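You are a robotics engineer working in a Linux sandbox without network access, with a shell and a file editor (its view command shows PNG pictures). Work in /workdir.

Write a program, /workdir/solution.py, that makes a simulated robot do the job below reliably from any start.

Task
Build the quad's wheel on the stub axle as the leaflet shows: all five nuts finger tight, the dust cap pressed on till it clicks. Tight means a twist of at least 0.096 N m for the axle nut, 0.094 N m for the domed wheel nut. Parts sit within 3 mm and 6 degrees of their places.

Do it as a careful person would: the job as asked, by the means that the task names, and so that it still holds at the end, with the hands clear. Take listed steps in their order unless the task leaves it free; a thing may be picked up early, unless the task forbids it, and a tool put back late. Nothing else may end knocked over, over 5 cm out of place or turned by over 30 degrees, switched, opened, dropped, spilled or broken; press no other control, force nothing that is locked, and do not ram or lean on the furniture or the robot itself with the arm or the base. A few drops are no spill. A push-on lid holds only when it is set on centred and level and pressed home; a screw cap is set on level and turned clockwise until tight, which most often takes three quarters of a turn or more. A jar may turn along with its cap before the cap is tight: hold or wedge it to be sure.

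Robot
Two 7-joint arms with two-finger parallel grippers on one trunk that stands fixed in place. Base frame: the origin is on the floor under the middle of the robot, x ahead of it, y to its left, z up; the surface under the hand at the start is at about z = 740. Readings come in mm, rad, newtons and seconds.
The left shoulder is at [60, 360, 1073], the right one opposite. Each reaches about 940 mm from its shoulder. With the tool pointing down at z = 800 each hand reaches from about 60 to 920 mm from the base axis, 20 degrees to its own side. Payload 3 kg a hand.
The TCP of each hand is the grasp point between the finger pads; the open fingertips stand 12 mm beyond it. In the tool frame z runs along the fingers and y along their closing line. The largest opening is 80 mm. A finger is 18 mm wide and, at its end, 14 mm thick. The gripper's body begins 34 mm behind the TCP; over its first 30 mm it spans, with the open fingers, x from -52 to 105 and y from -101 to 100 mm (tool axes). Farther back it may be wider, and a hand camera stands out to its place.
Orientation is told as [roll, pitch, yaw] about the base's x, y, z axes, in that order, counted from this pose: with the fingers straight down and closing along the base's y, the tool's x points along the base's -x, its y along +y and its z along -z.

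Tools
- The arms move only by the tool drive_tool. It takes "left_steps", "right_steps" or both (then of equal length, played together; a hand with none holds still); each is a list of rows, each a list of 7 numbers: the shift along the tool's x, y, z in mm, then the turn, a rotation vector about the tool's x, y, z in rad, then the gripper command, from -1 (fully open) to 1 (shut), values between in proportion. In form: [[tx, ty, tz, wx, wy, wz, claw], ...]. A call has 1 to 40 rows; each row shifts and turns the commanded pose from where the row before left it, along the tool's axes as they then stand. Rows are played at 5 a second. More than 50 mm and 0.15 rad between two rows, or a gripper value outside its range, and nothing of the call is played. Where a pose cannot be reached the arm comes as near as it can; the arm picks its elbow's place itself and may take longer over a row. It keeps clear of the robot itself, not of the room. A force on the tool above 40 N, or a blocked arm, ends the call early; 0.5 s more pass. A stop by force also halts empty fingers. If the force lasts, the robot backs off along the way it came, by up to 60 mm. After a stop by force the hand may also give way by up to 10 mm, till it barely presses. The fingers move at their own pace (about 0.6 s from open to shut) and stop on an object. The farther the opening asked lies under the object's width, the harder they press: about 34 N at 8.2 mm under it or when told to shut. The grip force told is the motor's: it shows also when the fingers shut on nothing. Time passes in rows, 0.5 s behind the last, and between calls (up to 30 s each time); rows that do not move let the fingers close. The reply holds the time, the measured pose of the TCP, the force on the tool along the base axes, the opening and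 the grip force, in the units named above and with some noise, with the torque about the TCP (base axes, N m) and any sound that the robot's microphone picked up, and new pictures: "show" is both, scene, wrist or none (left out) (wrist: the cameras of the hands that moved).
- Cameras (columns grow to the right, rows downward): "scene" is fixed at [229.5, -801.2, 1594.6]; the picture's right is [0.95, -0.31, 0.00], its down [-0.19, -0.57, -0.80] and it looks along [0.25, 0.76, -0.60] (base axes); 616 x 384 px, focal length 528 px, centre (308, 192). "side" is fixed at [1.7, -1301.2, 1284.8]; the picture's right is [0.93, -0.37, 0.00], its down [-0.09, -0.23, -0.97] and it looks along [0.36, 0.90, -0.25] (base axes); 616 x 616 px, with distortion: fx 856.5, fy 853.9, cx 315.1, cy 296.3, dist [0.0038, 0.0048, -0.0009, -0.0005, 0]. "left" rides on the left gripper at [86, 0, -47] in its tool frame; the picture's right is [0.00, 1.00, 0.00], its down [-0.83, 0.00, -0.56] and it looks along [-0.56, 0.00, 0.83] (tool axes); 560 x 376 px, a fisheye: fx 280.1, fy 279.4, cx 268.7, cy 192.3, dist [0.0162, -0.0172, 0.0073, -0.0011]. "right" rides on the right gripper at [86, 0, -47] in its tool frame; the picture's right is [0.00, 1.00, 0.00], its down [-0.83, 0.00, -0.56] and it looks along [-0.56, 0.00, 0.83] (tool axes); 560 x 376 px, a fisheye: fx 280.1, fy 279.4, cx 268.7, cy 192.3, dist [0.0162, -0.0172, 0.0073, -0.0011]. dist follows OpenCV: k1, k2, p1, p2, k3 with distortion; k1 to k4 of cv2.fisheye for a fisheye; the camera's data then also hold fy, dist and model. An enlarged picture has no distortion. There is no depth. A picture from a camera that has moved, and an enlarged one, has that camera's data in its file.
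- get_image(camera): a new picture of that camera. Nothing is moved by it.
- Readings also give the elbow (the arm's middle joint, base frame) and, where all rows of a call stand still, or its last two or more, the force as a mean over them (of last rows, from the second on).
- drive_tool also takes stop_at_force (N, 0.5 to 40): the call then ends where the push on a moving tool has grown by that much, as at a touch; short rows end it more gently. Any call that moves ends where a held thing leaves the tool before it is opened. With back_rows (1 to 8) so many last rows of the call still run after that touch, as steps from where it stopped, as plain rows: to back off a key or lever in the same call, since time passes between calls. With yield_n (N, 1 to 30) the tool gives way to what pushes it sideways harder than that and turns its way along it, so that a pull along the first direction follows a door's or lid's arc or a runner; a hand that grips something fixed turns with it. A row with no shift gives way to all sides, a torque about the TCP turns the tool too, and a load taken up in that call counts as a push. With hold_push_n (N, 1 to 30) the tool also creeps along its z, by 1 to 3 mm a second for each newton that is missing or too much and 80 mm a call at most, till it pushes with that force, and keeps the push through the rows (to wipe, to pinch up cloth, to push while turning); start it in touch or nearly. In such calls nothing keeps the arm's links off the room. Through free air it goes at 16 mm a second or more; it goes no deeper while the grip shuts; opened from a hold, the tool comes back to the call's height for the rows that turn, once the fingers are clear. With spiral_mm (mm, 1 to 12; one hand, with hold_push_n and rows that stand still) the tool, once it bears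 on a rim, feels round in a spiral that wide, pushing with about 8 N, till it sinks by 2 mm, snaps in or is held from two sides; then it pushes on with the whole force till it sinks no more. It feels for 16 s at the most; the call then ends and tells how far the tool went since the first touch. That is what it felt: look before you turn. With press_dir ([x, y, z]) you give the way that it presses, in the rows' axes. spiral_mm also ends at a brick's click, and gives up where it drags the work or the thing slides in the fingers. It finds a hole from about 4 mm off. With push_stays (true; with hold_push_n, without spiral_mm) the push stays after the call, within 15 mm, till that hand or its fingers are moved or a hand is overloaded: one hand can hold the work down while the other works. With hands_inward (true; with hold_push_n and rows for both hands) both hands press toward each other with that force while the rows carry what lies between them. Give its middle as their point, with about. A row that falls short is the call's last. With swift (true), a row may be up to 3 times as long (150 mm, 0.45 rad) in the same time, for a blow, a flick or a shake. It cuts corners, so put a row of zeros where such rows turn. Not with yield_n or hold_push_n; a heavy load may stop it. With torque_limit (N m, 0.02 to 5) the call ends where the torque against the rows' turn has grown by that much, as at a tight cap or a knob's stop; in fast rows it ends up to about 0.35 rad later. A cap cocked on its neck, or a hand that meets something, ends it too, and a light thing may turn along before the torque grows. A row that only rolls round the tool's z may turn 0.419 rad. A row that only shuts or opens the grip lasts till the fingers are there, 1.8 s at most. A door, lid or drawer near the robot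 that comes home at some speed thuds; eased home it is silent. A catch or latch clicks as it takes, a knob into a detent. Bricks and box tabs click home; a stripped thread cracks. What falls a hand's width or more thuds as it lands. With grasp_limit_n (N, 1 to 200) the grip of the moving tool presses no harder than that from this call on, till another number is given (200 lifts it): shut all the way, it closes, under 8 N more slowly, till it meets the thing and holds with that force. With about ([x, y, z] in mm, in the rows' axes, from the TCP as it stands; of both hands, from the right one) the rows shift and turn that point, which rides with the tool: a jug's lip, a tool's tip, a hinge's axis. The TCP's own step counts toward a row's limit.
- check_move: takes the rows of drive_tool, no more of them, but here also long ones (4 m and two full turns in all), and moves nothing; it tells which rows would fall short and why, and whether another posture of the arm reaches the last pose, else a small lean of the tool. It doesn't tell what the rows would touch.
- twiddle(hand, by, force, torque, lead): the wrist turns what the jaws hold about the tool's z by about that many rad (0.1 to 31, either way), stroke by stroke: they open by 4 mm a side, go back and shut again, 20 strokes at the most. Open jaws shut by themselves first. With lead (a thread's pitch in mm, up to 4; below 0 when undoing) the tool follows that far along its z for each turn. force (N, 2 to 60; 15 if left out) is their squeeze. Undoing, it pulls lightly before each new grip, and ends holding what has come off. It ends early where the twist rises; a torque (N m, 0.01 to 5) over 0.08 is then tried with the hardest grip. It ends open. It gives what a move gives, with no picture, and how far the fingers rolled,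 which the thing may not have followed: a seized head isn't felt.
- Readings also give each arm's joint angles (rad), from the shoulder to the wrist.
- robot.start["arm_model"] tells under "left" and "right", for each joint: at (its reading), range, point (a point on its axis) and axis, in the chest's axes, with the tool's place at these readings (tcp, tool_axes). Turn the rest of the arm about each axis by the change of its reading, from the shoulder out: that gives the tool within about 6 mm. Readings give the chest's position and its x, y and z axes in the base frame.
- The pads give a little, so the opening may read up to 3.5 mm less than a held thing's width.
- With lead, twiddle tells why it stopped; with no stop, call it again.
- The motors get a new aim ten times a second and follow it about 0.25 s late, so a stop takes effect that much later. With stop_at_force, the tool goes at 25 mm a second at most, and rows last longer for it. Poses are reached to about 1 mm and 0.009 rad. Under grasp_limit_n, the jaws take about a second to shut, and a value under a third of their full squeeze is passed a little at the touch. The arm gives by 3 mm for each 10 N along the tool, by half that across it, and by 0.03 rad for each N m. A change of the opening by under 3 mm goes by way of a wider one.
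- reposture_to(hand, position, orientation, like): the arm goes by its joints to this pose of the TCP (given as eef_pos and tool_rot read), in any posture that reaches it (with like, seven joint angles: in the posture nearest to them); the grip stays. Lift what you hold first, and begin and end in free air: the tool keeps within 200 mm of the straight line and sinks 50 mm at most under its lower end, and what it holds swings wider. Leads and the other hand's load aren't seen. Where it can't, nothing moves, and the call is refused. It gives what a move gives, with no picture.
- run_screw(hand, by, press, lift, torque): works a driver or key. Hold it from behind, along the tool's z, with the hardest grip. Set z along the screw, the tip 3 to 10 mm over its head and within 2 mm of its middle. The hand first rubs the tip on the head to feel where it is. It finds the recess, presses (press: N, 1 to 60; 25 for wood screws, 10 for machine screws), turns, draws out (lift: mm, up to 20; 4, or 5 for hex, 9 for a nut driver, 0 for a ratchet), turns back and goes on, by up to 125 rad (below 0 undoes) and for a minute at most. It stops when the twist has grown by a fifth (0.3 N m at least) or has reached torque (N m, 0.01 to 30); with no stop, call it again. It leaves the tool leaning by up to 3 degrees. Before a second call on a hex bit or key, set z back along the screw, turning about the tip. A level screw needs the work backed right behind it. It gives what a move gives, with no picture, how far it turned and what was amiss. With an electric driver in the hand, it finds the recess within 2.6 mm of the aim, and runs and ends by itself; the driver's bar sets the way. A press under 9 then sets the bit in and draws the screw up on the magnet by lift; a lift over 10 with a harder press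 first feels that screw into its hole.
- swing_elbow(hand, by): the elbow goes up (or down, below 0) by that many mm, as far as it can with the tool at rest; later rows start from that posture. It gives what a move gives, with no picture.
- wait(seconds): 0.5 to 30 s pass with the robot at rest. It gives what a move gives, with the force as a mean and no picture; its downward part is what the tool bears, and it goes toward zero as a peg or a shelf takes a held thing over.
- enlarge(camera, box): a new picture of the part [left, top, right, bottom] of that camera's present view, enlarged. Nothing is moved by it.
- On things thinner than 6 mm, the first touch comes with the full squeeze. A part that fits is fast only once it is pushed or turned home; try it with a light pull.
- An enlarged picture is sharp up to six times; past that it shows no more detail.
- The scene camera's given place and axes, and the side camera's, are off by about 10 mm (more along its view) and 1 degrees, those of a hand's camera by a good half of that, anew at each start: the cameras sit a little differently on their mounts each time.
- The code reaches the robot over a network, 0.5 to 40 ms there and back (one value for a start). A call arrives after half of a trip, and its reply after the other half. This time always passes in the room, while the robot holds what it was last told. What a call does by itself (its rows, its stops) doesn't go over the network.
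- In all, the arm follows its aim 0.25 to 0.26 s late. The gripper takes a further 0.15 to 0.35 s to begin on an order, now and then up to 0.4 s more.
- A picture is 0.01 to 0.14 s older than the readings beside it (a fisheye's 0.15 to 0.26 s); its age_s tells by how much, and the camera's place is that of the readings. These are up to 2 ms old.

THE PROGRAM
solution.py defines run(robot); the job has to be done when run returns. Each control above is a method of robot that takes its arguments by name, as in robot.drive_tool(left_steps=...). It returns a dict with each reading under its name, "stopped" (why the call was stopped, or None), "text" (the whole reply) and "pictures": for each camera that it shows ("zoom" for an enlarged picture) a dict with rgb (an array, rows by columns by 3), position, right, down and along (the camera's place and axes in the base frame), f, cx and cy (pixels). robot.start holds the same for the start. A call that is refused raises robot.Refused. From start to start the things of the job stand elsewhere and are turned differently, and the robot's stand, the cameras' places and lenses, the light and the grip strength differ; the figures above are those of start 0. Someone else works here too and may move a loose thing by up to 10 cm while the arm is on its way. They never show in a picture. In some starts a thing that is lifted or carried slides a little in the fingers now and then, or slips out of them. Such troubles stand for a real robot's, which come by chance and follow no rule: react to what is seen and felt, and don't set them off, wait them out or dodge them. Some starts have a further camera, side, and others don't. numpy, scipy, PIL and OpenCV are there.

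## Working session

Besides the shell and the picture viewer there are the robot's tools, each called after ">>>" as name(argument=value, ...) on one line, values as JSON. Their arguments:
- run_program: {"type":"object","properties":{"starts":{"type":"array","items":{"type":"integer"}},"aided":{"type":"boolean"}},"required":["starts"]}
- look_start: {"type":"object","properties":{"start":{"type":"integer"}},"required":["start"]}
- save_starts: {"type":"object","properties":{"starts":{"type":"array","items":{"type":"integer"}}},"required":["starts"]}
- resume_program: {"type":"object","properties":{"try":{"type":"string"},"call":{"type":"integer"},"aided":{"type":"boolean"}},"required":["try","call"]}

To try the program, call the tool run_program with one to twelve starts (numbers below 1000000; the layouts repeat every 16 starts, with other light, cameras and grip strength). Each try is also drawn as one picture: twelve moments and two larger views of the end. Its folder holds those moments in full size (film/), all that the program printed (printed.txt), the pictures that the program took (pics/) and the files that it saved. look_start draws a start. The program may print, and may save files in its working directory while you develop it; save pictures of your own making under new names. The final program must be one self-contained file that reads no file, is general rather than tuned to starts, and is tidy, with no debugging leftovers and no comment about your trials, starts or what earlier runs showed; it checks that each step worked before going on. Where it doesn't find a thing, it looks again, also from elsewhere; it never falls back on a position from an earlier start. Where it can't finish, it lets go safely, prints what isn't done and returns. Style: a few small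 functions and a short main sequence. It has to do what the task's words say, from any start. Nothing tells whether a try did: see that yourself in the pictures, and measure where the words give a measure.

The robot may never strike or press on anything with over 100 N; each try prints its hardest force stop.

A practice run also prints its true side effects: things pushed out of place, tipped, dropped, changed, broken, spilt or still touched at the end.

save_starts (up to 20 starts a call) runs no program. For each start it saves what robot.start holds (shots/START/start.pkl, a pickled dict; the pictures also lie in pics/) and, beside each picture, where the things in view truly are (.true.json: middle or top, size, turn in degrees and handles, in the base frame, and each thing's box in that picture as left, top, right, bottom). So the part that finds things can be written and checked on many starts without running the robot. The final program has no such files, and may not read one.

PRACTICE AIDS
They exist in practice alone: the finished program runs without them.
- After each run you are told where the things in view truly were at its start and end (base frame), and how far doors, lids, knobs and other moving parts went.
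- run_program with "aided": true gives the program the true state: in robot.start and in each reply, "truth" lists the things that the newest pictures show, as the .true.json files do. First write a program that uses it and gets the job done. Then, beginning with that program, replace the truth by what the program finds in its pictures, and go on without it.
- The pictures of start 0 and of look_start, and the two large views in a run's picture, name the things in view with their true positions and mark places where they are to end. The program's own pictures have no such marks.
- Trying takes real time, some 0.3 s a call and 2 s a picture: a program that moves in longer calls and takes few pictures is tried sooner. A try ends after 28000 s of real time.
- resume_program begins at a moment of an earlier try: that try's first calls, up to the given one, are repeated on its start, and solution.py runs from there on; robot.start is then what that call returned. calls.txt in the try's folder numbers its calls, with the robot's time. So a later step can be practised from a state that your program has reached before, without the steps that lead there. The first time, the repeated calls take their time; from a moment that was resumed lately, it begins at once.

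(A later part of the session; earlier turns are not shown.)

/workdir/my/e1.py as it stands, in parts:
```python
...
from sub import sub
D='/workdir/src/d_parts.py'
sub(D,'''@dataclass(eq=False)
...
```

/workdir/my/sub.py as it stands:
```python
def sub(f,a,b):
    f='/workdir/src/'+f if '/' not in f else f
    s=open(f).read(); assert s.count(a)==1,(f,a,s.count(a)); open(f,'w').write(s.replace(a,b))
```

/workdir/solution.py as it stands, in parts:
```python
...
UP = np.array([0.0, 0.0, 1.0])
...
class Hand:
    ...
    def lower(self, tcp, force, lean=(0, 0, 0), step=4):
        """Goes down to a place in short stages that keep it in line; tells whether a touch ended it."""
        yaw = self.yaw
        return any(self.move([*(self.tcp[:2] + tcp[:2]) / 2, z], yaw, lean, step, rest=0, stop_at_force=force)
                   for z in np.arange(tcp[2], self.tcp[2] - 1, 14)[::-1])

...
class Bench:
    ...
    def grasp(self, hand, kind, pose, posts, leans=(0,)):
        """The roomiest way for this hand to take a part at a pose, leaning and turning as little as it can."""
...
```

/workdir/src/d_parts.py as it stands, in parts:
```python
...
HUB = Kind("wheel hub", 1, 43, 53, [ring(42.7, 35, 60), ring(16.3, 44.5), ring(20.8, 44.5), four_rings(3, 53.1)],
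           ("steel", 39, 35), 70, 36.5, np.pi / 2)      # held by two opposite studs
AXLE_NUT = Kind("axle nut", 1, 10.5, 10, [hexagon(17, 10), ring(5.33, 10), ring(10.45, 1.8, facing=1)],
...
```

```bash
cd /workdir && cat src/e_bench.py
```

```text
# ---------------------------------------------------------------- the bench: what lies where, and where a hand fits

CELL = 3.0                                      # the grain of the bench's map
BARE_AXLE, WITH_HUB, WITH_RIM, WITH_TYRE = (9, 84), (43, 84), (64, 84), (109, 95)     # radius and height
FOREIGN_HEIGHTS = [(0, 25), (1200, 105), (8000, 140)]       # a thing over this area is taken as that high at its edge
LEANS = np.arange(-6, 7) * 0.1
PLAIN = 0.78                                    # a match this good is beyond doubt


@dataclass(eq=False)
class Part:
    kind: Kind
    pose: np.ndarray
    score: float = 1.0                          # how well it matched the picture


@dataclass
class Grasp:
    hand: Hand
    tcp: np.ndarray
    yaw: float
    lean: np.ndarray
    width: float                                # the opening at which the fingers meet the part
    gap: float = 0.0                            # to the nearest thing in the way
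    worth: float = 0.0

    def moved(self, pose, to):
        """The same grasp on the part at another pose."""
        tcp, turn = to[:3] + axes_of(to) @ axes_of(pose).T @ (self.tcp - pose[:3]), to[3] - pose[3]
        lean = rot(turn * UP) @ (self.lean - [*pose[4:], 0]) + [*to[4:], 0]
        return Grasp(self.hand, tcp, self.yaw + turn, lean, self.width)


@dataclass
class Load:
    """A part in a hand."""
    kind: Kind
    offset: np.ndarray                          # its underside's middle, in tool axes
    width: float
    origin: np.ndarray                          # its pose when it was taken
    grasp: Grasp
    place: np.ndarray                           # where the hand had it last


def askew(kind, turn):
    """How badly fingers at this turn from a part miss its flats, its studs, or the middle between them."""
    square = abs(nearest(turn, 0, np.pi / 2))
    if kind in LYING:
        return square
    if kind is HUB:
        return min(2 * square, np.pi / 4 - square)
    if kind is LOWER_RIM:                       # let go askew of its bore's facets, it spins and misses the studs
        return 4 * abs(nearest(turn, 0, np.pi / 12))
    return abs(nearest(turn - kind.period / 2, 0, kind.period)) if kind.period else 0


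def hold(hand, kind, pose, yaw, tilt):
    """The grasp on a part at this yaw, leaning by `tilt` about the closing line."""
    width, ahead, low = kind.width, np.clip(11 * tilt, -5, 5), kind.tips
    if tilt:
        low = min(low, max(3, kind.height - (14 if kind.inside else 8)))
    if kind is HUB and abs(nearest(yaw - pose[3], 0, np.pi / 2)) > 0.4:     # its low boss, or the two nearer studs
        width, ahead = (54.7, ahead - np.sign(tilt) * STUD_CIRCLE / np.sqrt(2)) if tilt else (42, 0)
    if kind in LYING and abs(np.cos(yaw - pose[3])) > 0.7:      # end to end
        width, low = kind.becomes.height, 2
    tips, lean = pose[:3] + ahead * heading(yaw) + (low + 9 * abs(np.sin(tilt))) * UP, lean_to(yaw, tilt)
    return Grasp(hand, tips - TIP * attitude(yaw, lean)[:, 2], yaw, lean, width).moved(np.r_[pose[:4], 0, 0], pose)


def opening(kind, width):
    """How far the fingers are open on their way to a part."""
    return max(0, width - 14) if kind.inside else width + 12


def hover_height(kind):
    """How far over a grasp the hand stops for a close look."""
    return max(62 - kind.tips, 40)


@lru_cache
def hand_outline(*widths):
    """Points on the gripper's body, the camera, the wrist and the fingers at these openings, in tool axes."""
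    def block(xs, ys, zs):
        return [(x, y, z) for x in xs for y in ys for z in zs]

    def pair(*ys):
        return [side * (width / 2 + y) for y in ys for side in (-1, 1) for width in widths]

    palm = np.linspace(-101, 101, 21)
    body = (block((-19, 19), palm, (-34,)) + block((-28, 28), palm[::4], (-110,))
            + block((-52, -30), (-17, 0, 17), (-47, -84)) + block((96,), (-13, 13), (-49,))
            + block((77, 110), (-13, 13), (-66,)) + [*ring(46, -113, 12)[:, :3], *ring(60, -200, 12)[:, :3]])
    fingers = (block((-9, 0, 9), pair(0, 7, 14), (TIP, 4, -5)) + block((-10, 10), pair(10, 21), (-15,))
               + block((-10, 10), pair(27), (-25,)))
    return np.array(body), np.array(fingers)


def credit(kind):
    """What speaks for a match beside its edges: a colour other than bare steel, and the cap's hollow."""
    return 0.1 * (kind.colour[0] != "steel") + 0.2 * (kind is UPTURNED_CAP)


def studs(pose):
    return [pose[:3] + STUD_CIRCLE * heading(pose[3] + k * np.pi / 2) for k in range(4)]


class Bench:
    def __init__(self, left, right, plate):
        self.left, self.right, self.plate, self.axle = left, right, plate, plate[:3]
        self.due = {kind: kind.count for kind in KINDS}     # how many are still to be fitted
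        self.parts, self.loads = [], {}                     # the loose ones, and the last load of each kind
        self.wheel, self.hub = BARE_AXLE, None              # what stands on the plate, and the hub's pose there
        self.surveys = 0
        self.grid = level_grid(self.axle + [30, -90, 0], 540, CELL)
        self.from_foreign = None                            # the map of the first survey that showed every part plainly

    def missing(self, kind):
        return self.due[kind] - sum(part.kind.upright() is kind for part in self.parts)

    def all_plain(self):
        return not any(self.missing(kind) for kind in KINDS) and all(part.score > PLAIN for part in self.parts)

    def has_place(self, part):
        """Whether a part can be where it seems: on the plate or beside it, and clear of all else."""
        pose, radius = part.pose, part.kind.upright().radius
        out = abs((pose[:3] - self.axle) @ rot(self.plate[3] * UP))[:2].max()
        on_plate = pose[2] > self.axle[2] + PLATE_TOP / 2
        others = [(other.pose, other.kind.upright().radius - 4) for other in self.parts]
        others += [(screw, 3) for screw in plate_screws(self.plate)] + [(self.axle, 13)]
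        return ((out < 54 if on_plate else out > 54 + radius / 2) and apart(pose, self.axle) > self.wheel[0]
                and all(apart(pose, place) > max(radius, size) + min(radius, size, 21) for place, size in others)
                and (self.from_foreign is None or self.lookup(self.from_foreign, pose[None])[0] > 6))

    def take_stock(self, views):
        """Lists the loose parts, the best matches first. What is not plainly seen is sought on the plate, and lying."""
        table = [(wide, tile, middle, 135) for wide, tile, middle in views]
        plate = [(wide, tile, self.axle + PLATE_TOP * UP, 54) for wide, tile, middle in views
                 if apart(middle, self.axle) < 180]
        found, self.parts = [], []
        for kinds, patches in ((STANDING, table), (STANDING, plate), (LYING, table + plate)):
            self.parts = [part for part in self.parts if part.score > PLAIN]
            found += [Part(kind, pose, score + credit(kind))
                      for kind in kinds if self.missing(kind.upright()) for wide, tile, middle, half in patches
                      for pose, score in sightings(wide if kind.radius > 40 else tile, kind, middle, half)
                      if score > 0.64 and (kind is not UPTURNED_CAP or is_hollow(tile, pose[:3]))]
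            self.parts = []
            for part in sorted(found, key=lambda part: -part.score):
                if self.missing(part.kind.upright()) and self.has_place(part):
                    self.parts.append(part)
        self.found = found  # dev

    def on_axle(self, kind, pose):
        """Whether a large part at this pose sits round the axle: level or, if it is the hub, even cocked."""
        if kind is HUB:
            return apart(pose[:3] + 25 * axes_of(pose)[:, 2], self.axle) < 12 and pose[2] > self.axle[2] + 20
        return apart(pose, self.axle) < 4 and np.hypot(*pose[4:]) < 0.1

    def seek_leaning(self, views):
        """A large part that is still missing may be tipped, or propped up, where a hand had it last."""
        for kind, load in self.loads.items():
            if kind.radius > 40 and self.missing(kind):
                near = [wide for wide, _, _ in sorted(views, key=lambda view: apart(view[2], load.place))[:2]]
                pose, share = leaning_sighting(near, kind, np.r_[load.place[:2], self.axle[2]])
                say(self, "leaning", kind.name, load.place, pose, round(share, 2), truth_near(self, pose, 40))  # dev
                if share > 0.6 and not self.on_axle(kind, pose):
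                    self.parts.append(Part(kind, pose))

    def map_floor(self, views):
        """Notes how far each spot is from foreign things, and from the bare table's end."""
        own = [(self.axle, max(76, self.wheel[0]))] + [(part.pose, part.kind.radius) for part in self.parts]
        own = np.any([np.linalg.norm(self.grid[..., :2] - at[:2], axis=2) < radius + 8 for at, radius in own], 0)
        bare = own.copy()
        for wide, _, _ in views:
            seen = colours(wide, self.grid)
            tape = seen["tape"] & ndimage.binary_opening(seen["tape"] | own, np.ones((17, 1)))      # a long, flat strip
            bare |= seen["table"] | ndimage.binary_dilation(tape)
        bare = areas(ndimage.binary_opening(~ndimage.binary_opening(~bare, np.ones((3, 3))), np.ones((4, 4)))) > 8000
        things = ~bare & ~((np.cumsum(bare, 0) == 0) & (bare.sum(0) > 30))      # before the table is free air
        size = areas(things | ndimage.binary_closing(things, np.ones((7, 7))))
        self.foreign = [(distances(size > area), height) for area, height in FOREIGN_HEIGHTS]
        self.from_edge, self.wall = distances(~bare), self.grid[bare][:, 1].max()
        if self.from_foreign is None and self.all_plain():
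            self.from_foreign = self.from_edge

    def lookup(self, chart, points):
        cells = (points[..., :2] - self.grid[0, 0, :2]) / CELL
        return ndimage.map_coordinates(chart, np.moveaxis(cells, -1, 0), order=1, mode="nearest")

    def posts(self, without=(), wheel=None):
        """The known things as upright cylinders: x, y, radius, height."""
        posts = [(*self.axle[:2], *size) for size in (wheel or self.wheel, (16, 38), (60, PLATE_TOP))]
        for screw in plate_screws(self.plate):
            posts += [(*screw[:2], 6, SCREW_TOP), (*screw[:2], 14, PLATE_TOP)]
        return posts + [(*part.pose[:2], part.kind.radius, part.pose[2] - self.axle[2] + part.kind.height)
                        for part in self.parts if part not in without]

    def gaps(self, points, posts):
        """How far points are from everything but the table top."""
        x, y, radius, top = np.array(posts).T
        z = points[..., 2] - self.axle[2]
        level = np.hypot(points[..., :1] - x, points[..., 1:2] - y) - radius
        return np.min([np.maximum(level, z[..., None] - top).min(-1), self.wall - points[..., 1],
                       *(self.lookup(chart, points) + np.maximum(0, z - top) for chart, top in self.foreign)], 0)

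    def room(self, grasp, kind, pose, posts):
        """The hand's least distance from anything, in this grasp on a part; none if it is out of reach."""
        if not grasp.hand.reaches(grasp.tcp, grasp.yaw, grasp.lean):
            return -np.inf
        R, posts = attitude(grasp.yaw, grasp.lean), [post for post in posts if post[3] > pose[2] - self.axle[2] + 1]
        body, fingers = (grasp.tcp + points @ R.T for points in hand_outline(opening(kind, grasp.width), grasp.width))
        exposed = body if kind.inside else np.vstack([body, fingers])
        return min(self.gaps(exposed, posts).min(), body[:, 2].min() - self.axle[2] - 2)

    def grasp(self, hand, kind, pose, posts, leans=(0,)):
        """The roomiest way for this hand to take a part at a pose, leaning and turning as little as it can."""
        bearing, choices = hand.bearing(pose), []
        for yaw in nearest(pose[3], bearing, np.pi / 36) + np.arange(-40, 41) * np.pi / 36:
            for tilt in leans if kind in NUTS or askew(kind, yaw - pose[3]) < 0.28 else ():
                grasp = hold(hand, kind, pose, yaw, tilt)
                grasp.gap = self.room(grasp, kind, pose, posts)
                lens = grasp.tcp + hover_height(kind) * UP + attitude(yaw, grasp.lean) @ LENS
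                hidden = self.gaps(np.linspace(pose[:3] + kind.height / 2 * UP, lens, 20), posts).min() < 4
                effort = abs(tilt) * (8 + 15 * abs(np.sin(yaw - bearing))) + 0.6 * abs(yaw - bearing + 0.3 * hand.sign)
                risk = 15 * askew(kind, yaw - pose[3]) + 6 * hidden + 6 * (grasp.width != kind.width)
                grasp.worth = 4 * min(grasp.gap, 5) + min(grasp.gap, 12) - effort - risk
                choices.append(grasp)
        return max(choices, key=lambda choice: choice.worth)

    def flip(self, hand, kind, pose, posts):
        """Two grasps that bring a fallen part's end down. Both point toward that end, with half a roll between them."""
        best, easy = hand.flip_way(pose), hand.bearing(pose) - 0.8 * hand.sign
        way = nearest(pose[3] + np.pi / 2, best, kind.period) if kind.period else best
        end, lean = pose[:3] + kind.becomes.height / 2 * heading(way), lean_to(way, 0.82)
        tips = end - 11 * heading(way) + max(8.2, kind.height / 2 - 3) * UP
        first = Grasp(hand, tips - TIP * attitude(0, lean)[:, 2], nearest(way + np.pi, easy, TURN), lean, kind.width)
        offset, lean = (end + kind.height / 2 * UP - first.tcp) @ attitude(first.yaw, lean), lean_to(way, 0.56)
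        second = Grasp(hand, pose[:3] - attitude(way, lean) @ offset, nearest(way, easy, TURN), lean, kind.width)
        if abs(way - best) < 0.25 and all(hand.reaches(g.tcp + 160 * UP, g.yaw, g.lean) for g in (first, second)):
            first.gap = min(self.room(grasp, kind, pose, posts) for grasp in (first, second))
        return first, second

    def wheel_by(self, kind):
        """The most that can stand on the plate when it is this kind's turn."""
        late = kind.upright() in (UPPER_RIM, DOMED_NUT, CAP)
        return max(self.wheel, WITH_TYRE if late else WITH_RIM if kind is TYRE else WITH_HUB)

    def is_handy(self, hand, kind, pose, posts):
        """Whether a part at this pose can be taken upright by the left hand or, if fallen, turned by the given one."""
        if kind.becomes:
            return self.flip(hand, kind, pose, posts)[0].gap > 6
        return (self.left.reaches(pose[:3] + kind.tips * UP, spare=25)
                and self.grasp(self.left, kind, pose, posts).gap > 9)

    def free_spot(self, part, grasp):
        """A handy pose where this grasp can set the part down; one that lies is turned ready for its flip."""
        kind, hand, spots = part.kind, grasp.hand, self.grid[::3, ::3].reshape(-1, 3)
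        posts = self.posts([part], self.wheel_by(kind))
        clear = np.minimum(self.gaps(spots, posts), self.lookup(self.from_edge, spots) - 15) - kind.radius
        worth = np.minimum(clear, 15 if kind.inside else 45) - 0.03 * np.linalg.norm(spots - part.pose[:3], axis=1)
        for spot in spots[clear > 5][np.argsort(-worth[clear > 5])]:
            turn = part.pose[3] + hand.bearing(spot) - hand.bearing(part.pose)
            if kind in LYING:
                easy = part.pose[3] + hand.bearing(spot) - 0.8 * hand.sign - grasp.yaw
                turn = nearest(hand.flip_way(spot) - np.pi / 2, easy, kind.period)
            pose = np.r_[spot, turn, 0, 0]
            fits = self.room(grasp.moved(part.pose, pose), kind, pose, self.posts([part])) > 6
            if fits and apart(spot, part.pose) > 40 and self.is_handy(hand, kind, pose, posts):
                return pose
        raise Trouble(f"there is no free spot for the {kind.name}")


def distances(mask):
    """For each cell of a map, how far it is from the marked ones; below zero among them."""
    return ndimage.distance_transform_edt(~mask, CELL) - ndimage.distance_transform_edt(mask, CELL)


def areas(mask):
    """For each cell of a map, the area of the patch that it belongs to."""
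    patches, _ = ndimage.label(mask)
    return np.bincount(patches.ravel())[patches] * mask * CELL ** 2
```

```bash
cd /workdir && cat src/f_work.py
```

```text
# ---------------------------------------------------------------- finding, taking and moving parts

CRUISE, CARRY = 175, 105                        # above the table: an empty hand's TCP, a carried part's underside
TUCK = 0.35                                     # a clockwise roll swings the left elbow out, so it starts tucked in
TILES = [(110, 230), (110, 30), (110, -170), (110, -370), (-110, -370), (-110, -170), (-110, 30), (-110, 230)]
VIEWPOINTS = [(0, 0, 330), (-25, 40, 310), (25, -40, 350)]      # each new survey shifts its tiles and its distance
ASTRIDE = 11.3                                  # an opening that passes both the axle and the lower rim half's bore
WALL_SIDE = 195                                 # how far left of the axle the camera may aim, to stay off the wall


def survey(bench):
    """Looks over the whole bench and lists the loose parts anew."""
    hand, views = bench.left, []
    park(bench.right)
    *shift, distance = VIEWPOINTS[bench.surveys % len(VIEWPOINTS)]
    bench.surveys += 1
    hand.rise(bench.axle[2] + CRUISE)
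    hand.grip(80)
    hand.swing(bench.axle + 280 * UP, hand.bearing(bench.axle))
    middles = [bench.axle + [*np.add(tile, shift), 0] for tile in TILES]
    for middle in sorted(middles, key=lambda place: apart(place, hand.shoulder) < 580):
        near = apart(middle, hand.shoulder) < 580
        for pose in [(0, -LENS_PITCH)] if near else [(-np.pi, LENS_PITCH), (-np.pi, 0.85)]:
            if hand.point_camera(np.minimum(middle, bench.axle + [999, WALL_SIDE, 0]), distance, *pose):
                break
        TAG[0] = "survey"  # dev
        views.append((hand.look(middle, 400), hand.look(middle, 165), middle))
    hand.swing(bench.axle + 280 * UP, hand.bearing(bench.axle), tuck=TUCK)
    bench.take_stock(views)
    bench.seek_leaning(views)
    bench.map_floor(views)
    say(bench, "survey: missing", [k.name for k in KINDS if bench.missing(k)], [(p.kind.name, "lying" if p.kind in LYING else "other", p.pose[:4]) for p in bench.parts if p.kind.becomes or p.pose[2] > bench.axle[2] + 5])  # dev


def park(hand):
    if apart(hand.tcp, hand.home) > 10:
        hand.rise(TABLE + CRUISE)
        hand.swing(hand.home, 0)


def approach(bench, grasp, above):
    """Takes the empty hand from on high to a pose over a grasp; it turns where there is room for that."""
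    hand, high = grasp.hand, bench.axle[2] + CRUISE
    park(bench.right if hand is bench.left else bench.left)
    hand.rise(high)
    station, wrist = bench.axle + CRUISE * UP if hand is bench.left else hand.home, grasp.yaw - hand.bearing(grasp.tcp)
    if apart(hand.tcp, station) > 80 and apart(hand.tcp, hand.home) > 20:
        hand.go(station, hand.yaw + hand.bearing(station) - hand.bearing(hand.tcp), rest=0)
    hand.swing(station, hand.bearing(station) + wrist, tuck=(TUCK + 0.15 * wrist) * (hand is bench.left))
    hand.go([*grasp.tcp[:2], high], grasp.yaw, grasp.lean, rest=0)
    hand.go(grasp.tcp + above * UP, grasp.yaw, grasp.lean, step=25, rest=3)


def close_on(kind, pose, grasp):
    """Lowers the open hand from just over a part and grips it."""
    hand, before = grasp.hand, grasp.hand.width
    if hand.lower(grasp.tcp + UP, 5, grasp.lean):
        raise Trouble(f"the fingers met something on their way to the {kind.name}")
    hand.trim(grasp.tcp, grasp.yaw, grasp.lean)
    hand.grip(grasp.width + 12 if kind.inside else 0)
    if abs(hand.width - grasp.width) > 3.5:
        NOTES.append(f"width {hand.width}")  # dev
        hand.grip(before)
        raise Trouble(f"the fingers missed the {kind.name}")
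    hand.load = Load(kind, (pose[:3] - hand.tcp) @ hand.R * [1, 0, 1], hand.width, pose, grasp, hand.tcp)


def look_closely(hand, part):
    """The part's pose in a picture from close by, else from higher up, else in both: it may be propped up a little."""
    kind, views = part.kind, []
    for _ in range(2):
        TAG[0] = "hover " + kind.name  # dev
        views.append(hand.look(part.pose[:3] + kind.height / 2 * UP, kind.radius + 12))
        pose, share = fit(views[-1:], kind, part.pose, reach=2.5)
        if share < 0.75:
            pose, share = max([(pose, share)] + [fit(views[-1:], kind, part.pose + np.r_[3.5 * heading(k), 0, 0, 0])
                                                 for k in np.arange(6) * np.pi / 3], key=lambda found: found[1])
        NOTES.append(f"{hand.robot.t:.0f} hover {kind.name} {'fallen' if kind.becomes else ''} {hand.side} {pose[:3]} {(pose - part.pose)[[0, 1, 3]]} {share:.2f} lean {np.linalg.norm(hand.lean):.2f}")  # dev
        if share > 0.62:
            return pose
        hand.go(hand.tcp + 60 * UP, lean=hand.lean, rest=3)
    pose, share = fit(views, kind, pose, range(6), 4)
    if share < 0.75 or kind.becomes or pose[2] < part.pose[2] - 3:
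        raise Trouble(f"the {kind.name} is no longer where it was seen")
    return pose


def seize(bench, part, grasp):
    """Looks at the part from close by and grips it."""
    hand, kind = grasp.hand, part.kind
    hand.rise(bench.axle[2] + CRUISE)
    hand.grip(opening(kind, grasp.width))
    approach(bench, grasp, hover_height(kind))
    pose = look_closely(hand, part)
    if kind in NUTS and bench.room(grasp.moved(part.pose, pose), kind, pose, bench.posts([part])) < 3:
        pose[3] = part.pose[3]                  # there is no room to follow its flats: it will turn in the fingers
    grasp = grasp.moved(part.pose, pose)
    hand.go([*grasp.tcp[:2], pose[2] + TIP + max(kind.height + 6, 34)], grasp.yaw, grasp.lean, step=12, rest=0)
    close_on(kind, pose, grasp)


def take(bench, part, grasp):
    """Grips a loose part and lifts it."""
    hand, kind = grasp.hand, part.kind
    seize(bench, part, grasp)
    bench.parts.remove(part)
    bench.loads[kind], lean = hand.load, np.hypot(*hand.load.origin[4:])
    hand.rise(hand.tcp[2] + 10, step=6)
    hand.rise(hand.tcp[2] + bench.axle[2] + CARRY - held_pose(hand)[2] + kind.radius * lean)


def held_pose(hand):
    load = hand.load
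    return np.r_[hand.tcp + hand.R @ load.offset, load.origin[3] + hand.yaw - load.grasp.yaw, 0, 0]


def carry(bench, hand, place, yaw, lean=(0, 0, 0)):
    """Brings the held part on high over a place; returns the TCP that puts its underside at that place."""
    tcp = place - attitude(yaw, lean) @ hand.load.offset
    over = np.r_[tcp[:2], tcp[2] - place[2] + bench.axle[2] + CARRY]
    hand.rise(over[2] - 2)
    hand.go(over, hand.yaw + hand.bearing(tcp) - hand.bearing(hand.tcp), lean, step=30, rest=0)
    hand.go(over, yaw, lean, rest=2)
    return tcp


def release(hand):
    hand.grip(max(ASTRIDE, opening(hand.load.kind, hand.load.width + 1)))


def put_down(hand, tcp, lean):
    """Lowers the held part from on high till it touches, and lets go."""
    hand.go(tcp + 18 * UP, lean=lean, step=20)
    hand.lower(tcp - 5 * UP, 4, lean, step=2)
    release(hand)
    hand.rise(hand.tcp[2] + 30, step=12)


def set_down(bench, hand, pose):
    """Carries the held part to a pose on the bench."""
    kind, grasp = hand.load.kind, hand.load.grasp.moved(hand.load.origin, pose)
    put_down(hand, carry(bench, hand, pose[:3], grasp.yaw, grasp.lean), grasp.lean)
    bench.parts.append(Part(kind, pose))


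def ferry(bench, part):
    """Moves a part to a handy spot; a neighbour that hems it in goes first."""
    def best_grasp(part, without):
        return max((bench.grasp(hand, part.kind, part.pose, bench.posts(without), LEANS)
                    for hand in (bench.left, bench.right)), key=lambda grasp: grasp.worth)

    grasp = best_grasp(part, [part])
    if grasp.gap < 3:
        neighbours = [(other, best_grasp(other, [other])) for other in bench.parts
                      if other is not part and apart(other.pose, part.pose) < other.kind.radius + 110]
        part, grasp = max([(part, grasp)] + [choice for choice in neighbours if choice[1].gap > 3],
                          key=lambda choice: best_grasp(part, [part, choice[0]]).gap)
    if grasp.gap < 1:
        raise Trouble(f"no hand can get at the {part.kind.name}")
    spot = bench.free_spot(part, grasp)
    say(bench, "ferry", part.kind.name, part.pose[:2], "to", spot[:2], "gap", round(grasp.gap, 1))  # dev
    take(bench, part, grasp)
    set_down(bench, grasp.hand, spot)


def turn_over(bench, part):
    """Gives a fallen part a quarter turn toward upright; where there is no room for that, it is moved first."""
    first, second = max((bench.flip(hand, part.kind, part.pose, bench.posts([part]))
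                         for hand in (bench.left, bench.right)), key=lambda grasps: grasps[0].gap)
    if first.gap < 4:
        return ferry(bench, part)
    take(bench, part, first)
    hand, second = first.hand, second.moved(part.pose, first.hand.load.origin)
    hand.rise(bench.axle[2] + CRUISE)
    hand.go([*second.tcp[:2], hand.tcp[2]], second.yaw, second.lean)
    put_down(hand, second.tcp, second.lean)
    say(bench, "flipped", part.kind.name, hand.side, second.tcp, "gap", round(first.gap, 1))  # dev
    survey(bench)


def push_upright(bench, part):
    """Strokes the raised edge of the tipped hub backward, so that it falls onto its foot."""
    axis = axes_of(part.pose)[:, 2]
    way, over = np.arctan2(axis[1], axis[0]), part.pose[:3] + 35 * axis + (24 + TIP) * UP
    for hand in (bench.left, bench.right):
        yaw = nearest(way, hand.bearing(over), np.pi)
        start, end = (Grasp(hand, over + ahead * heading(way), yaw, np.zeros(3), 0) for ahead in (25, -50))
        if min(bench.room(grasp, HUB, part.pose, bench.posts([part])) for grasp in (start, end)) > 0:
            hand.grip(0)
            approach(bench, start, 40)
            if not hand.lower(start.tcp, 6):
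                hand.move(end.tcp, step=3, stop_at_force=12)
            return
    raise Trouble("no hand can get at the tipped hub")


def tidy_up(bench):
    """Surveys the bench, and lays flat the large parts that have fallen askew."""
    for _ in range(4):
        survey(bench)
        part = max(bench.parts, key=lambda part: np.hypot(*part.pose[4:]), default=None)
        if part is None or not part.pose[4:].any():
            return
        if part.kind is HUB and np.hypot(*part.pose[4:]) > 0.6:
            push_upright(bench, part)
        else:
            ferry(bench, part)
    raise Trouble(f"the {part.kind.name} could not be laid flat")


def direct_grasp(bench, part, without, wheel):
    """The left hand's upright grasp on a part beside that wheel; it has no gap where the part lies under it."""
    grasp = bench.grasp(bench.left, part.kind, part.pose, bench.posts(without, wheel))
    grasp.gap = min(grasp.gap, apart(part.pose, bench.axle) - wheel[0] - part.kind.radius + 2)
    return grasp


def fetch(bench, kind):
    """Ends with a part of this kind upright in the left hand."""
    for _ in range(9):
        choices = [(part, direct_grasp(bench, part, [part], bench.wheel))
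                   for part in bench.parts if part.kind.upright() is kind]
        if not choices:
            raise Trouble(f"no {kind.name} was found")
        part, grasp = max(choices, key=lambda choice: (choice[0].kind is kind, choice[1].gap))
        if part.kind.becomes:
            turn_over(bench, part)
        elif grasp.gap < 4:
            ferry(bench, part)
        else:
            return take(bench, part, grasp)
    raise Trouble(f"the {kind.name} could not be brought within reach")


def make_room(bench, kind, wheel):
    """Moves aside what the wheel would cover or hem in, once a part of this kind has made it that large."""
    for _ in range(12):
        in_way = [part for part in bench.parts
                  if part.kind is not kind and apart(part.pose, bench.axle) < wheel[0] + part.kind.radius + 60
                  and direct_grasp(bench, part, bench.parts, wheel).gap < 4]
        if not in_way:
            return
        ferry(bench, in_way[0])
    raise Trouble(f"no room could be made for the {kind.name}")


def free_hands(bench):
    """After trouble: what a hand still holds goes back to its place and the hands go up. Tells whether one did."""
    put_back = False
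    for hand in (bench.left, bench.right):
        if hand.load and hand.load.origin[2] < bench.axle[2] + 15:
            with suppress(Trouble):
                if not hand.move(hand.tcp + 12 * UP, lean=hand.lean, step=3, stop_at_force=12):
                    set_down(bench, hand, hand.load.origin)
                    put_back = True
        if hand.load:
            release(hand)
        elif hand.claw == 1 and hand.width > 3:     # fingers that have lost their part may have shut on the axle
            hand.grip(hand.width + 8)
        hand.rise(bench.axle[2] + CRUISE, step=15)
    return put_back
```

```bash
cd /workdir && cat src/g_build.py
```

```text
# ---------------------------------------------------------------- building the wheel

ENTRY = 89                                      # a part's underside just over the axle's tip
STROKE = 5 * np.pi / 3                          # five flats of a nut: nearly all that the wrist can roll
TIGHT = 0.135                                   # N m; well over what is asked, for the readings are noisy
NUT_PLAY = 6.5                                  # how far the fingers open beyond a nut to go back
TRIES = 8
HUB_TOP = replace(HUB, edges=HUB.edges[1:] + [four_rings(3, 68)])       # the boss, and the studs or the nuts on them
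ASIDE = [radius * heading(2.4 * k) for k, radius in enumerate(0.45 * np.sqrt(np.arange(22)))]


@dataclass
class Step:
    """A part to be fitted. Heights are above the table."""
    kind: Kind
    seat: float                                 # its underside when it is home
    depth: float                                # its underside when the hand has taken it as far as it can
    lowest: float = 0                           # how low the fingertips may go there
    stud: int = None
    wheel: tuple = None                         # what stands on the plate afterwards


STEPS = [Step(COLLAR, 20, 58), Step(BEARING, 28, 58), Step(TUBE, 38, 56), Step(HUB, 28, 28, wheel=WITH_HUB),
         Step(BEARING, 58, 68.5, 74.2), Step(AXLE_NUT, 68.5, 78, 74.2),
         Step(LOWER_RIM, 43, 61, 78.7, wheel=WITH_RIM), Step(TYRE, 36, 36, wheel=WITH_TYRE), Step(UPPER_RIM, 65, 65),
         *(Step(DOMED_NUT, 68, 75, 88.6, stud) for stud in (0, 2, 1, 3)), Step(CAP, 69, 69)]
THREADS = {AXLE_NUT: (1.5, 5.5), DOMED_NUT: (1.25, 19)}     # the pitch, and how high the fingertips turn the nut


def target(bench, step):
    """Where on the table's plane the step's part belongs."""
    if bench.hub is None or step.kind in (HUB, AXLE_NUT):
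        return bench.axle
    return np.r_[(bench.hub if step.stud is None else studs(bench.hub)[step.stud])[:2], bench.axle[2]]


def easy_yaw(hand, place):
    """A yaw near the present one that leaves the wrist room to turn either way."""
    return np.clip(hand.yaw - hand.bearing(hand.tcp), -2.4, 0.9) + hand.bearing(place)


def look_at_wheel(bench, place, radius, turn):
    """Two pictures of a place on the wheel, from either side."""
    hand, views = bench.left, []
    hand.rise(bench.axle[2] + 135, step=15)
    yaw = easy_yaw(hand, bench.axle) + turn
    for side in (-1, 1):
        hand.go(bench.axle + 150 * UP + attitude(yaw) @ [-25, 55 * side, 0], yaw, rest=3)
        views.append(hand.look(place, radius))
        views[-1].axle = bench.axle
    return views


def track_hub(bench, views):
    """Notes the hub's pose, for it has play and turns freely; tells whether the pictures show it."""
    pose, share = best_fit(views, HUB_TOP, bench.axle + 28 * UP, free=(0, 1, 2, 3))
    say(bench, "  hub", pose[:3] - bench.axle, round(np.degrees(pose[3])), round(share, 2))  # dev
    if share > 0.38:
        bench.hub = np.r_[pose[:3], nearest(pose[3], bench.hub[3], np.pi / 2), 0, 0]
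    return share > 0.38


def find_on_wheel(bench, step):
    """The pose of the step's part on the wheel, if any: on its seat or, by a second look, caught higher up."""
    kind = step.kind
    for turn, top in ((0, step.seat), (-0.8, AXLE_TIP)):
        middle, half = (step.seat + top + kind.height) / 2, min(kind.radius, 63) + 12 + (top - step.seat) / 2
        TAG[0] = "wheel " + kind.name  # dev
        views = look_at_wheel(bench, bench.axle + middle * UP, half if bench.hub is None else max(half, 55), turn)
        if bench.hub is None or track_hub(bench, views):
            pose, share = max((best_fit(views, kind, target(bench, step) + z * UP, free=(0, 1, 2, 3))
                               for z in np.arange(step.seat, top + 1, 3)), key=lambda found: found[1])
            coloured = max(colour_share(view, kind, pose[:3]) for view in views) > 0.35
            say(bench, "inspect", kind.name, pose[:3] - target(bench, step) - step.seat * UP, round(share, 2), coloured, truth_near(bench, pose, 5)[-2:])  # dev
            if apart(pose, target(bench, step)) < 4.5 and (share > 0.62 if kind in NUTS else share > 0.5 and coloured):
                return pose
    pose, share = leaning_sighting(views, HUB, bench.axle) if kind is HUB else (None, 0)
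    say(bench, "cocked?", pose, round(share, 2), truth_near(bench, bench.axle, 30))  # dev
    return pose if share > 0.55 and bench.on_axle(HUB, pose) else None


def is_home(bench, step, pose):
    return (pose is not None and apart(pose, target(bench, step)) < 3 and np.hypot(*pose[4:]) < 0.04
            and abs(pose[2] - bench.axle[2] - step.seat) < (1.5 if step.kind in NUTS else 2.5))


def work_yaw(bench, step, turn):
    """The hand's yaw on the wheel, for a part that is turned by `turn` in the hand."""
    hand, place = bench.left, target(bench, step)
    if step.kind in NUTS:
        return hand.bearing(place) + 1.85
    if bench.hub is None:
        return easy_yaw(hand, place)
    return nearest(bench.hub[3] - (turn if step.kind.period else np.pi / 4), easy_yaw(hand, place), np.pi / 2)


def bring(bench, step):
    """Fetches the step's part and holds it just over its place."""
    hand, kind = bench.left, step.kind
    fetch(bench, kind)
    tcp = carry(bench, hand, target(bench, step) + ENTRY * UP, work_yaw(bench, step, held_pose(hand)[3] - hand.yaw))
    held = held_pose(hand)
    TAG[0] = "held " + kind.name  # dev
    pose, share = fit([hand.look(held[:3] + kind.height / 2 * UP, min(kind.radius, 70) + 12)], kind, held)
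    say(bench, "held", kind.name, (pose[:3] - held[:3]) @ hand.R, round(pose[3] - held[3], 2), round(share, 2), "w", hand.width, held[:3] - [0, 0, 740], truth_held(bench, kind, held))  # dev
    if share < 0.45 or apart(pose, held) > 2.2:
        raise Trouble(f"the {kind.name} has slid in the fingers")
    hand.go(tcp, step=10)


def feel_down(hand, end, far_enough=-np.inf):
    """Lowers the hand to a place; where it catches on an edge, it lifts and tries aside. Tells whether it got down."""
    aim, edge, tries = end, np.inf, 0
    while hand.lower(aim - UP, 3.5, step=1) and hand.tcp[2] > end[2] + 2.2:
        NOTES.append(f"{hand.robot.t:.0f}   peck {hand.tcp - end} {hand.force}")  # dev
        if hand.tcp[2] < edge - 2.5:
            end, edge, tries = aim, hand.tcp[2], 0
        if tries == len(ASIDE) or tries >= 9 and hand.tcp[2] < far_enough:
            return hand.tcp[2] < far_enough
        aim, tries = end + ASIDE[tries], tries + 1
        hand.move([*aim[:2], hand.tcp[2] + 2], rest=0)
    return True


def loosen_hub(bench, pose):
    """Grips the hub where it is caught on the axle, draws it off the bearing's edge and sets it straight."""
    hand = bench.left
    seize(bench, Part(HUB, pose), bench.grasp(hand, HUB, pose, bench.posts()))
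    hand.move(hand.tcp + 12 * axes_of(pose)[:, 2], lean=hand.lean, step=2, stop_at_force=15)
    above = np.r_[bench.axle[:2], held_pose(hand)[2]]
    hand.move(above - attitude(hand.yaw) @ hand.load.offset, step=0.8, stop_at_force=15)


def take_on_wheel(bench, step, pose):
    """Grips a part where it is caught on the wheel."""
    hand, kind = bench.left, step.kind
    if kind is HUB:
        return loosen_hub(bench, pose)
    tcp = np.r_[pose[:2], max(pose[2] + kind.tips, bench.axle[2] + step.lowest + 0.3) + TIP]
    yaw = work_yaw(bench, step, 0)
    if kind is LOWER_RIM:                       # in its bore the fingers must have the axle midway between them
        yaw = nearest(np.arctan2(*(pose[:2] - bench.axle[:2])[::-1]), yaw, np.pi)
    elif kind.period:
        yaw = nearest(pose[3] + kind.period / 2, yaw - kind.period / 2, kind.period)
    hand.grip(kind.width + NUT_PLAY if kind in NUTS else max(ASTRIDE, opening(kind, kind.width)))
    hand.go([*pose[:2], bench.axle[2] + 125 + TIP], yaw)
    hand.trim(np.r_[pose[:2], max(pose[2] + kind.height, bench.axle[2] + AXLE_TIP) + 3 + TIP], yaw)
    if not feel_down(hand, tcp + UP):
        raise Trouble(f"the fingers met something on their way to the {kind.name}")
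    close_on(kind, pose, Grasp(hand, np.r_[hand.tcp[:2], tcp[2]] if kind.inside else tcp, yaw, np.zeros(3), kind.width))


def sink(bench, step):
    """Lowers the held part to its depth or, if it sticks, so far onto the axle that it will settle once let go."""
    hand = bench.left
    end = target(bench, step) + step.depth * UP - attitude(hand.yaw) @ hand.load.offset
    if not feel_down(hand, end, end[2] - step.depth + 60):
        raise Trouble(f"the {step.kind.name} did not go down")
    say(bench, "sunk", held_pose(hand)[:3] - target(bench, step) - step.depth * UP, hand.force)  # dev


def let_go(bench, step):
    """Releases the part. The hub and its bearing are first centred on the axle, the lower rim half on the hub."""
    hand, middle = bench.left, bench.hub if step.kind is LOWER_RIM else bench.axle
    if step.kind in (HUB, BEARING, LOWER_RIM) and bench.hub is not None:
        hand.trim(np.r_[middle[:2] - (hand.R @ hand.load.offset)[:2], hand.tcp[2]], within=0.4)
    release(hand)


def catch_thread(bench, step):
    """Turns the held nut on its thread till a light pull shows that it has caught; returns how far it has to go."""
    hand, first = bench.left, bench.left.yaw
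    for _ in range(3):
        sink(bench, step)
        hand.roll(work_yaw(bench, step, 0) - STROKE, hold_push_n=3, torque_limit=0.1)
        way = held_pose(hand)[2] - bench.axle[2] - step.seat
        say(bench, "first", round(way, 1), round(hand.yaw - first, 2), hand.force, CALLS[-1][-1][:100])  # dev
        if hand.move(hand.tcp + 4 * UP, step=1, stop_at_force=3):
            return way
        hand.roll(first)
    raise Trouble(f"the {step.kind.name} did not catch its thread")


def regrip(hand, kind, tcp, yaw, within):
    hand.grip(kind.width + NUT_PLAY)
    hand.roll(yaw)
    hand.trim(tcp, yaw, within=within)
    hand.grip(0)
    if abs(hand.width - kind.width) > 3:
        NOTES.append(f"width {hand.width}")  # dev
        hand.grip(kind.width + NUT_PLAY)
        raise Trouble(f"the fingers missed the {kind.name}")


def tighten(hand):
    """Turns on in small steps till the wrist feels the twist of a tight nut; tells whether it came."""
    twists = [0, 0]
    while len(twists) < 16 and np.mean(twists[-3:]) < TIGHT and (len(twists) < 7 or max(twists[-4:]) > 0.05):
        hand.drive([[0, 0, -0.3 * (hand.force[2] > 2), 0, 0, 0.05], [0] * 6])
        twists.append(hand.twist * (hand.force[2] < 3))     # fingers that rub on the wheel feel a twist too
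        NOTES.append(f"      tw {hand.twist} w {hand.width} z {hand.tcp[2] - 752:.1f} F {hand.force}")  # dev
    NOTES.append(f"   twists {twists[2:]} w {hand.width} z {hand.tcp[2] - 752:.1f} F {hand.force}")  # dev
    return np.mean(twists[-3:]) >= TIGHT


def run_down(bench, step, way):
    """Turns a started nut down in quick strokes; where one meets resistance, the nut is tried for tight."""
    hand, kind, place = bench.left, step.kind, target(bench, step)
    (pitch, hold), first, stopped = THREADS[kind], work_yaw(bench, step, 0), False
    for _ in range(20):
        drawn = 0 if stopped else np.clip(way, 0, pitch * STROKE / TURN)        # the nut draws the fingers down
        tips, yaw = max(step.seat + way + hold, step.lowest + drawn), nearest(hand.yaw, first - 0.45, np.pi / 3)
        regrip(hand, kind, place + (tips + TIP) * UP, yaw, 0.4 if way < 2.5 else 0.9)
        if stopped and tighten(hand):
            return hand.grip(kind.width + NUT_PLAY)
        z0 = hand.tcp[2] - TIP - bench.axle[2]  # dev
        stopped = hand.roll(first - STROKE, torque_limit=0.1)
        way -= pitch * (yaw - hand.yaw) / TURN
        say(bench, "  stroke", (hand.tcp - place)[:2], "tips", round(tips, 1), round(z0, 1), round(hand.tcp[2] - TIP - bench.axle[2], 1), "way", round(way, 1), round(hand.yaw - yaw, 2), hand.width, hand.twist, hand.force, stopped)  # dev
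    hand.grip(kind.width + NUT_PLAY)
    raise Trouble(f"the {kind.name} did not come tight")


def press_home(bench, step):
    """Presses on the cap with shut fingers till it has clicked."""
    hand, top = bench.left, target(bench, step) + (step.seat + CAP.height + TIP) * UP
    hand.rise(top[2] + 12, step=12)
    hand.grip(0)
    for force in (22, 32):
        hand.go(top + 7 * UP, step=15)
        hand.move(top - 16 * UP, step=1.2, stop_at_force=force)
        say(bench, "press", hand.tcp - top, hand.force, CALLS[-1][-1][:60], hand.heard)  # dev
        hand.rise(top[2] + 20, step=12)
        if "snap" in hand.heard or "click" in hand.heard:
            return hand.grip(45)
    raise Trouble("the dust cap did not click")


def left_on_wheel(bench, step):
    """The pose of the step's part if trouble has left it on the wheel. A rim half that hides the studs comes off."""
    pose = find_on_wheel(bench, step)
    if pose is None or not bench.missing(step.kind):
        return None
    if step.kind in (LOWER_RIM, UPPER_RIM) and not is_home(bench, step, pose):
        take_on_wheel(bench, step, pose)
        set_down(bench, bench.left, bench.free_spot(Part(step.kind, pose), bench.left.load.grasp))
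        return left_on_wheel(bench, step)
    return pose


def fit_part(bench, step, again):
    """Fits one part, and checks that it is home."""
    hand, kind = bench.left, step.kind
    pose = left_on_wheel(bench, step) if again else None
    if kind in NUTS or not is_home(bench, step, pose):
        bring(bench, step) if pose is None else take_on_wheel(bench, step, pose)
        hand.heard = ""
        if kind in NUTS:
            run_down(bench, step, catch_thread(bench, step))
        else:
            sink(bench, step)
            let_go(bench, step)
    if kind is CAP:
        press_home(bench, step)
    if not is_home(bench, step, find_on_wheel(bench, step)):
        raise Trouble(f"the {kind.name} is not on its seat")


def attempt(bench, action):
    """Carries out an action; after trouble it frees the hands, takes stock and tries again."""
    for tries in range(TRIES):
        try:
            if tries and not free_hands(bench):
                tidy_up(bench)
            return action(tries > 0)
        except Trouble as trouble:
            say(bench, "TROUBLE", trouble, CALLS[-1][-1][:150], bench.left.tcp)  # dev
            if tries == TRIES - 1:
                raise
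            print(f"Trying again: {trouble}.")


def prepare(left, right):
    """Calibrates both wrist cameras on the plate and takes stock of the bench."""
    park(right)
    TAG[0] = "cal"  # dev
    bench = Bench(left, right, locate_plate(left))
    park(left)
    TAG[0] = "calR"  # dev
    calibrate(right, look_at_plate(right, bench.plate), bench.plate)
    while bench.surveys < 3 and not bench.all_plain():
        survey(bench)
    return bench


def do_step(bench, step):
    if step.wheel:
        attempt(bench, lambda again: make_room(bench, step.kind, step.wheel))
    if step.kind is HUB:
        bench.hub = np.r_[bench.axle, 0, 0, 0]
    attempt(bench, lambda again: fit_part(bench, step, again))
    bench.due[step.kind] -= 1
    bench.wheel = step.wheel or bench.wheel


def run(robot):
    hands, bench, steps = [Hand(robot, side) for side in ("left", "right")], None, list(STEPS)
    try:
        bench = prepare(*hands)
        while steps:
            do_step(bench, steps[0])
            steps.pop(0)
    except Exception as trouble:                # whatever it was, the hands still have to let go
        import traceback; traceback.print_exc()  # dev
        print(f"Stopped: {trouble}. Not fitted: {', '.join(step.kind.name for step in steps)}.")
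    with suppress(Trouble, robot.Refused):
        if bench:
            free_hands(bench)
        for hand in hands:
            park(hand)
```

```bash
cd /workdir && python3 - <<'E'
import sys; sys.path.insert(0,'my')
from sub import sub
sub('src/d_parts.py','("steel", 39, 35), 70, 36.5','("steel", 39, 35), 73, 36.5')
sub('src/f_work.py','    if hand.lower(grasp.tcp + UP, 5, grasp.lean):\n','    if hand.lower(grasp.tcp + UP, 5, grasp.lean) and hand.tcp[2] > grasp.tcp[2] + 1:\n')
E
grep -n "73, 36.5" src/d_parts.py; grep -n "grasp.tcp\[2\] + 1" src/f_work.py; sh mkfinal.sh; rm -rf src_042; cp -r src src_042; cp solution.py my/final_042.py; grep -n "NOTES\|say(\|TAG\|DBG\|CALLS\|truth" solution.py; python3 -m pyflakes solution.py 2>&1 | head; nproc; free -g | head -2; df -h /workdir | tail -1
```

```text
69:           ("steel", 39, 35), 73, 36.5, np.pi / 2)      # held by two opposite studs
58:    if hand.lower(grasp.tcp + UP, 5, grasp.lean) and hand.tcp[2] > grasp.tcp[2] + 1:
1469 solution.py
python3.13: No module named pyflakes
2
               total        used        free      shared  buff/cache   available
Mem:               3           0           2           0           1           3
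/dev/vda        252G  2.8G   79G   4% /
```

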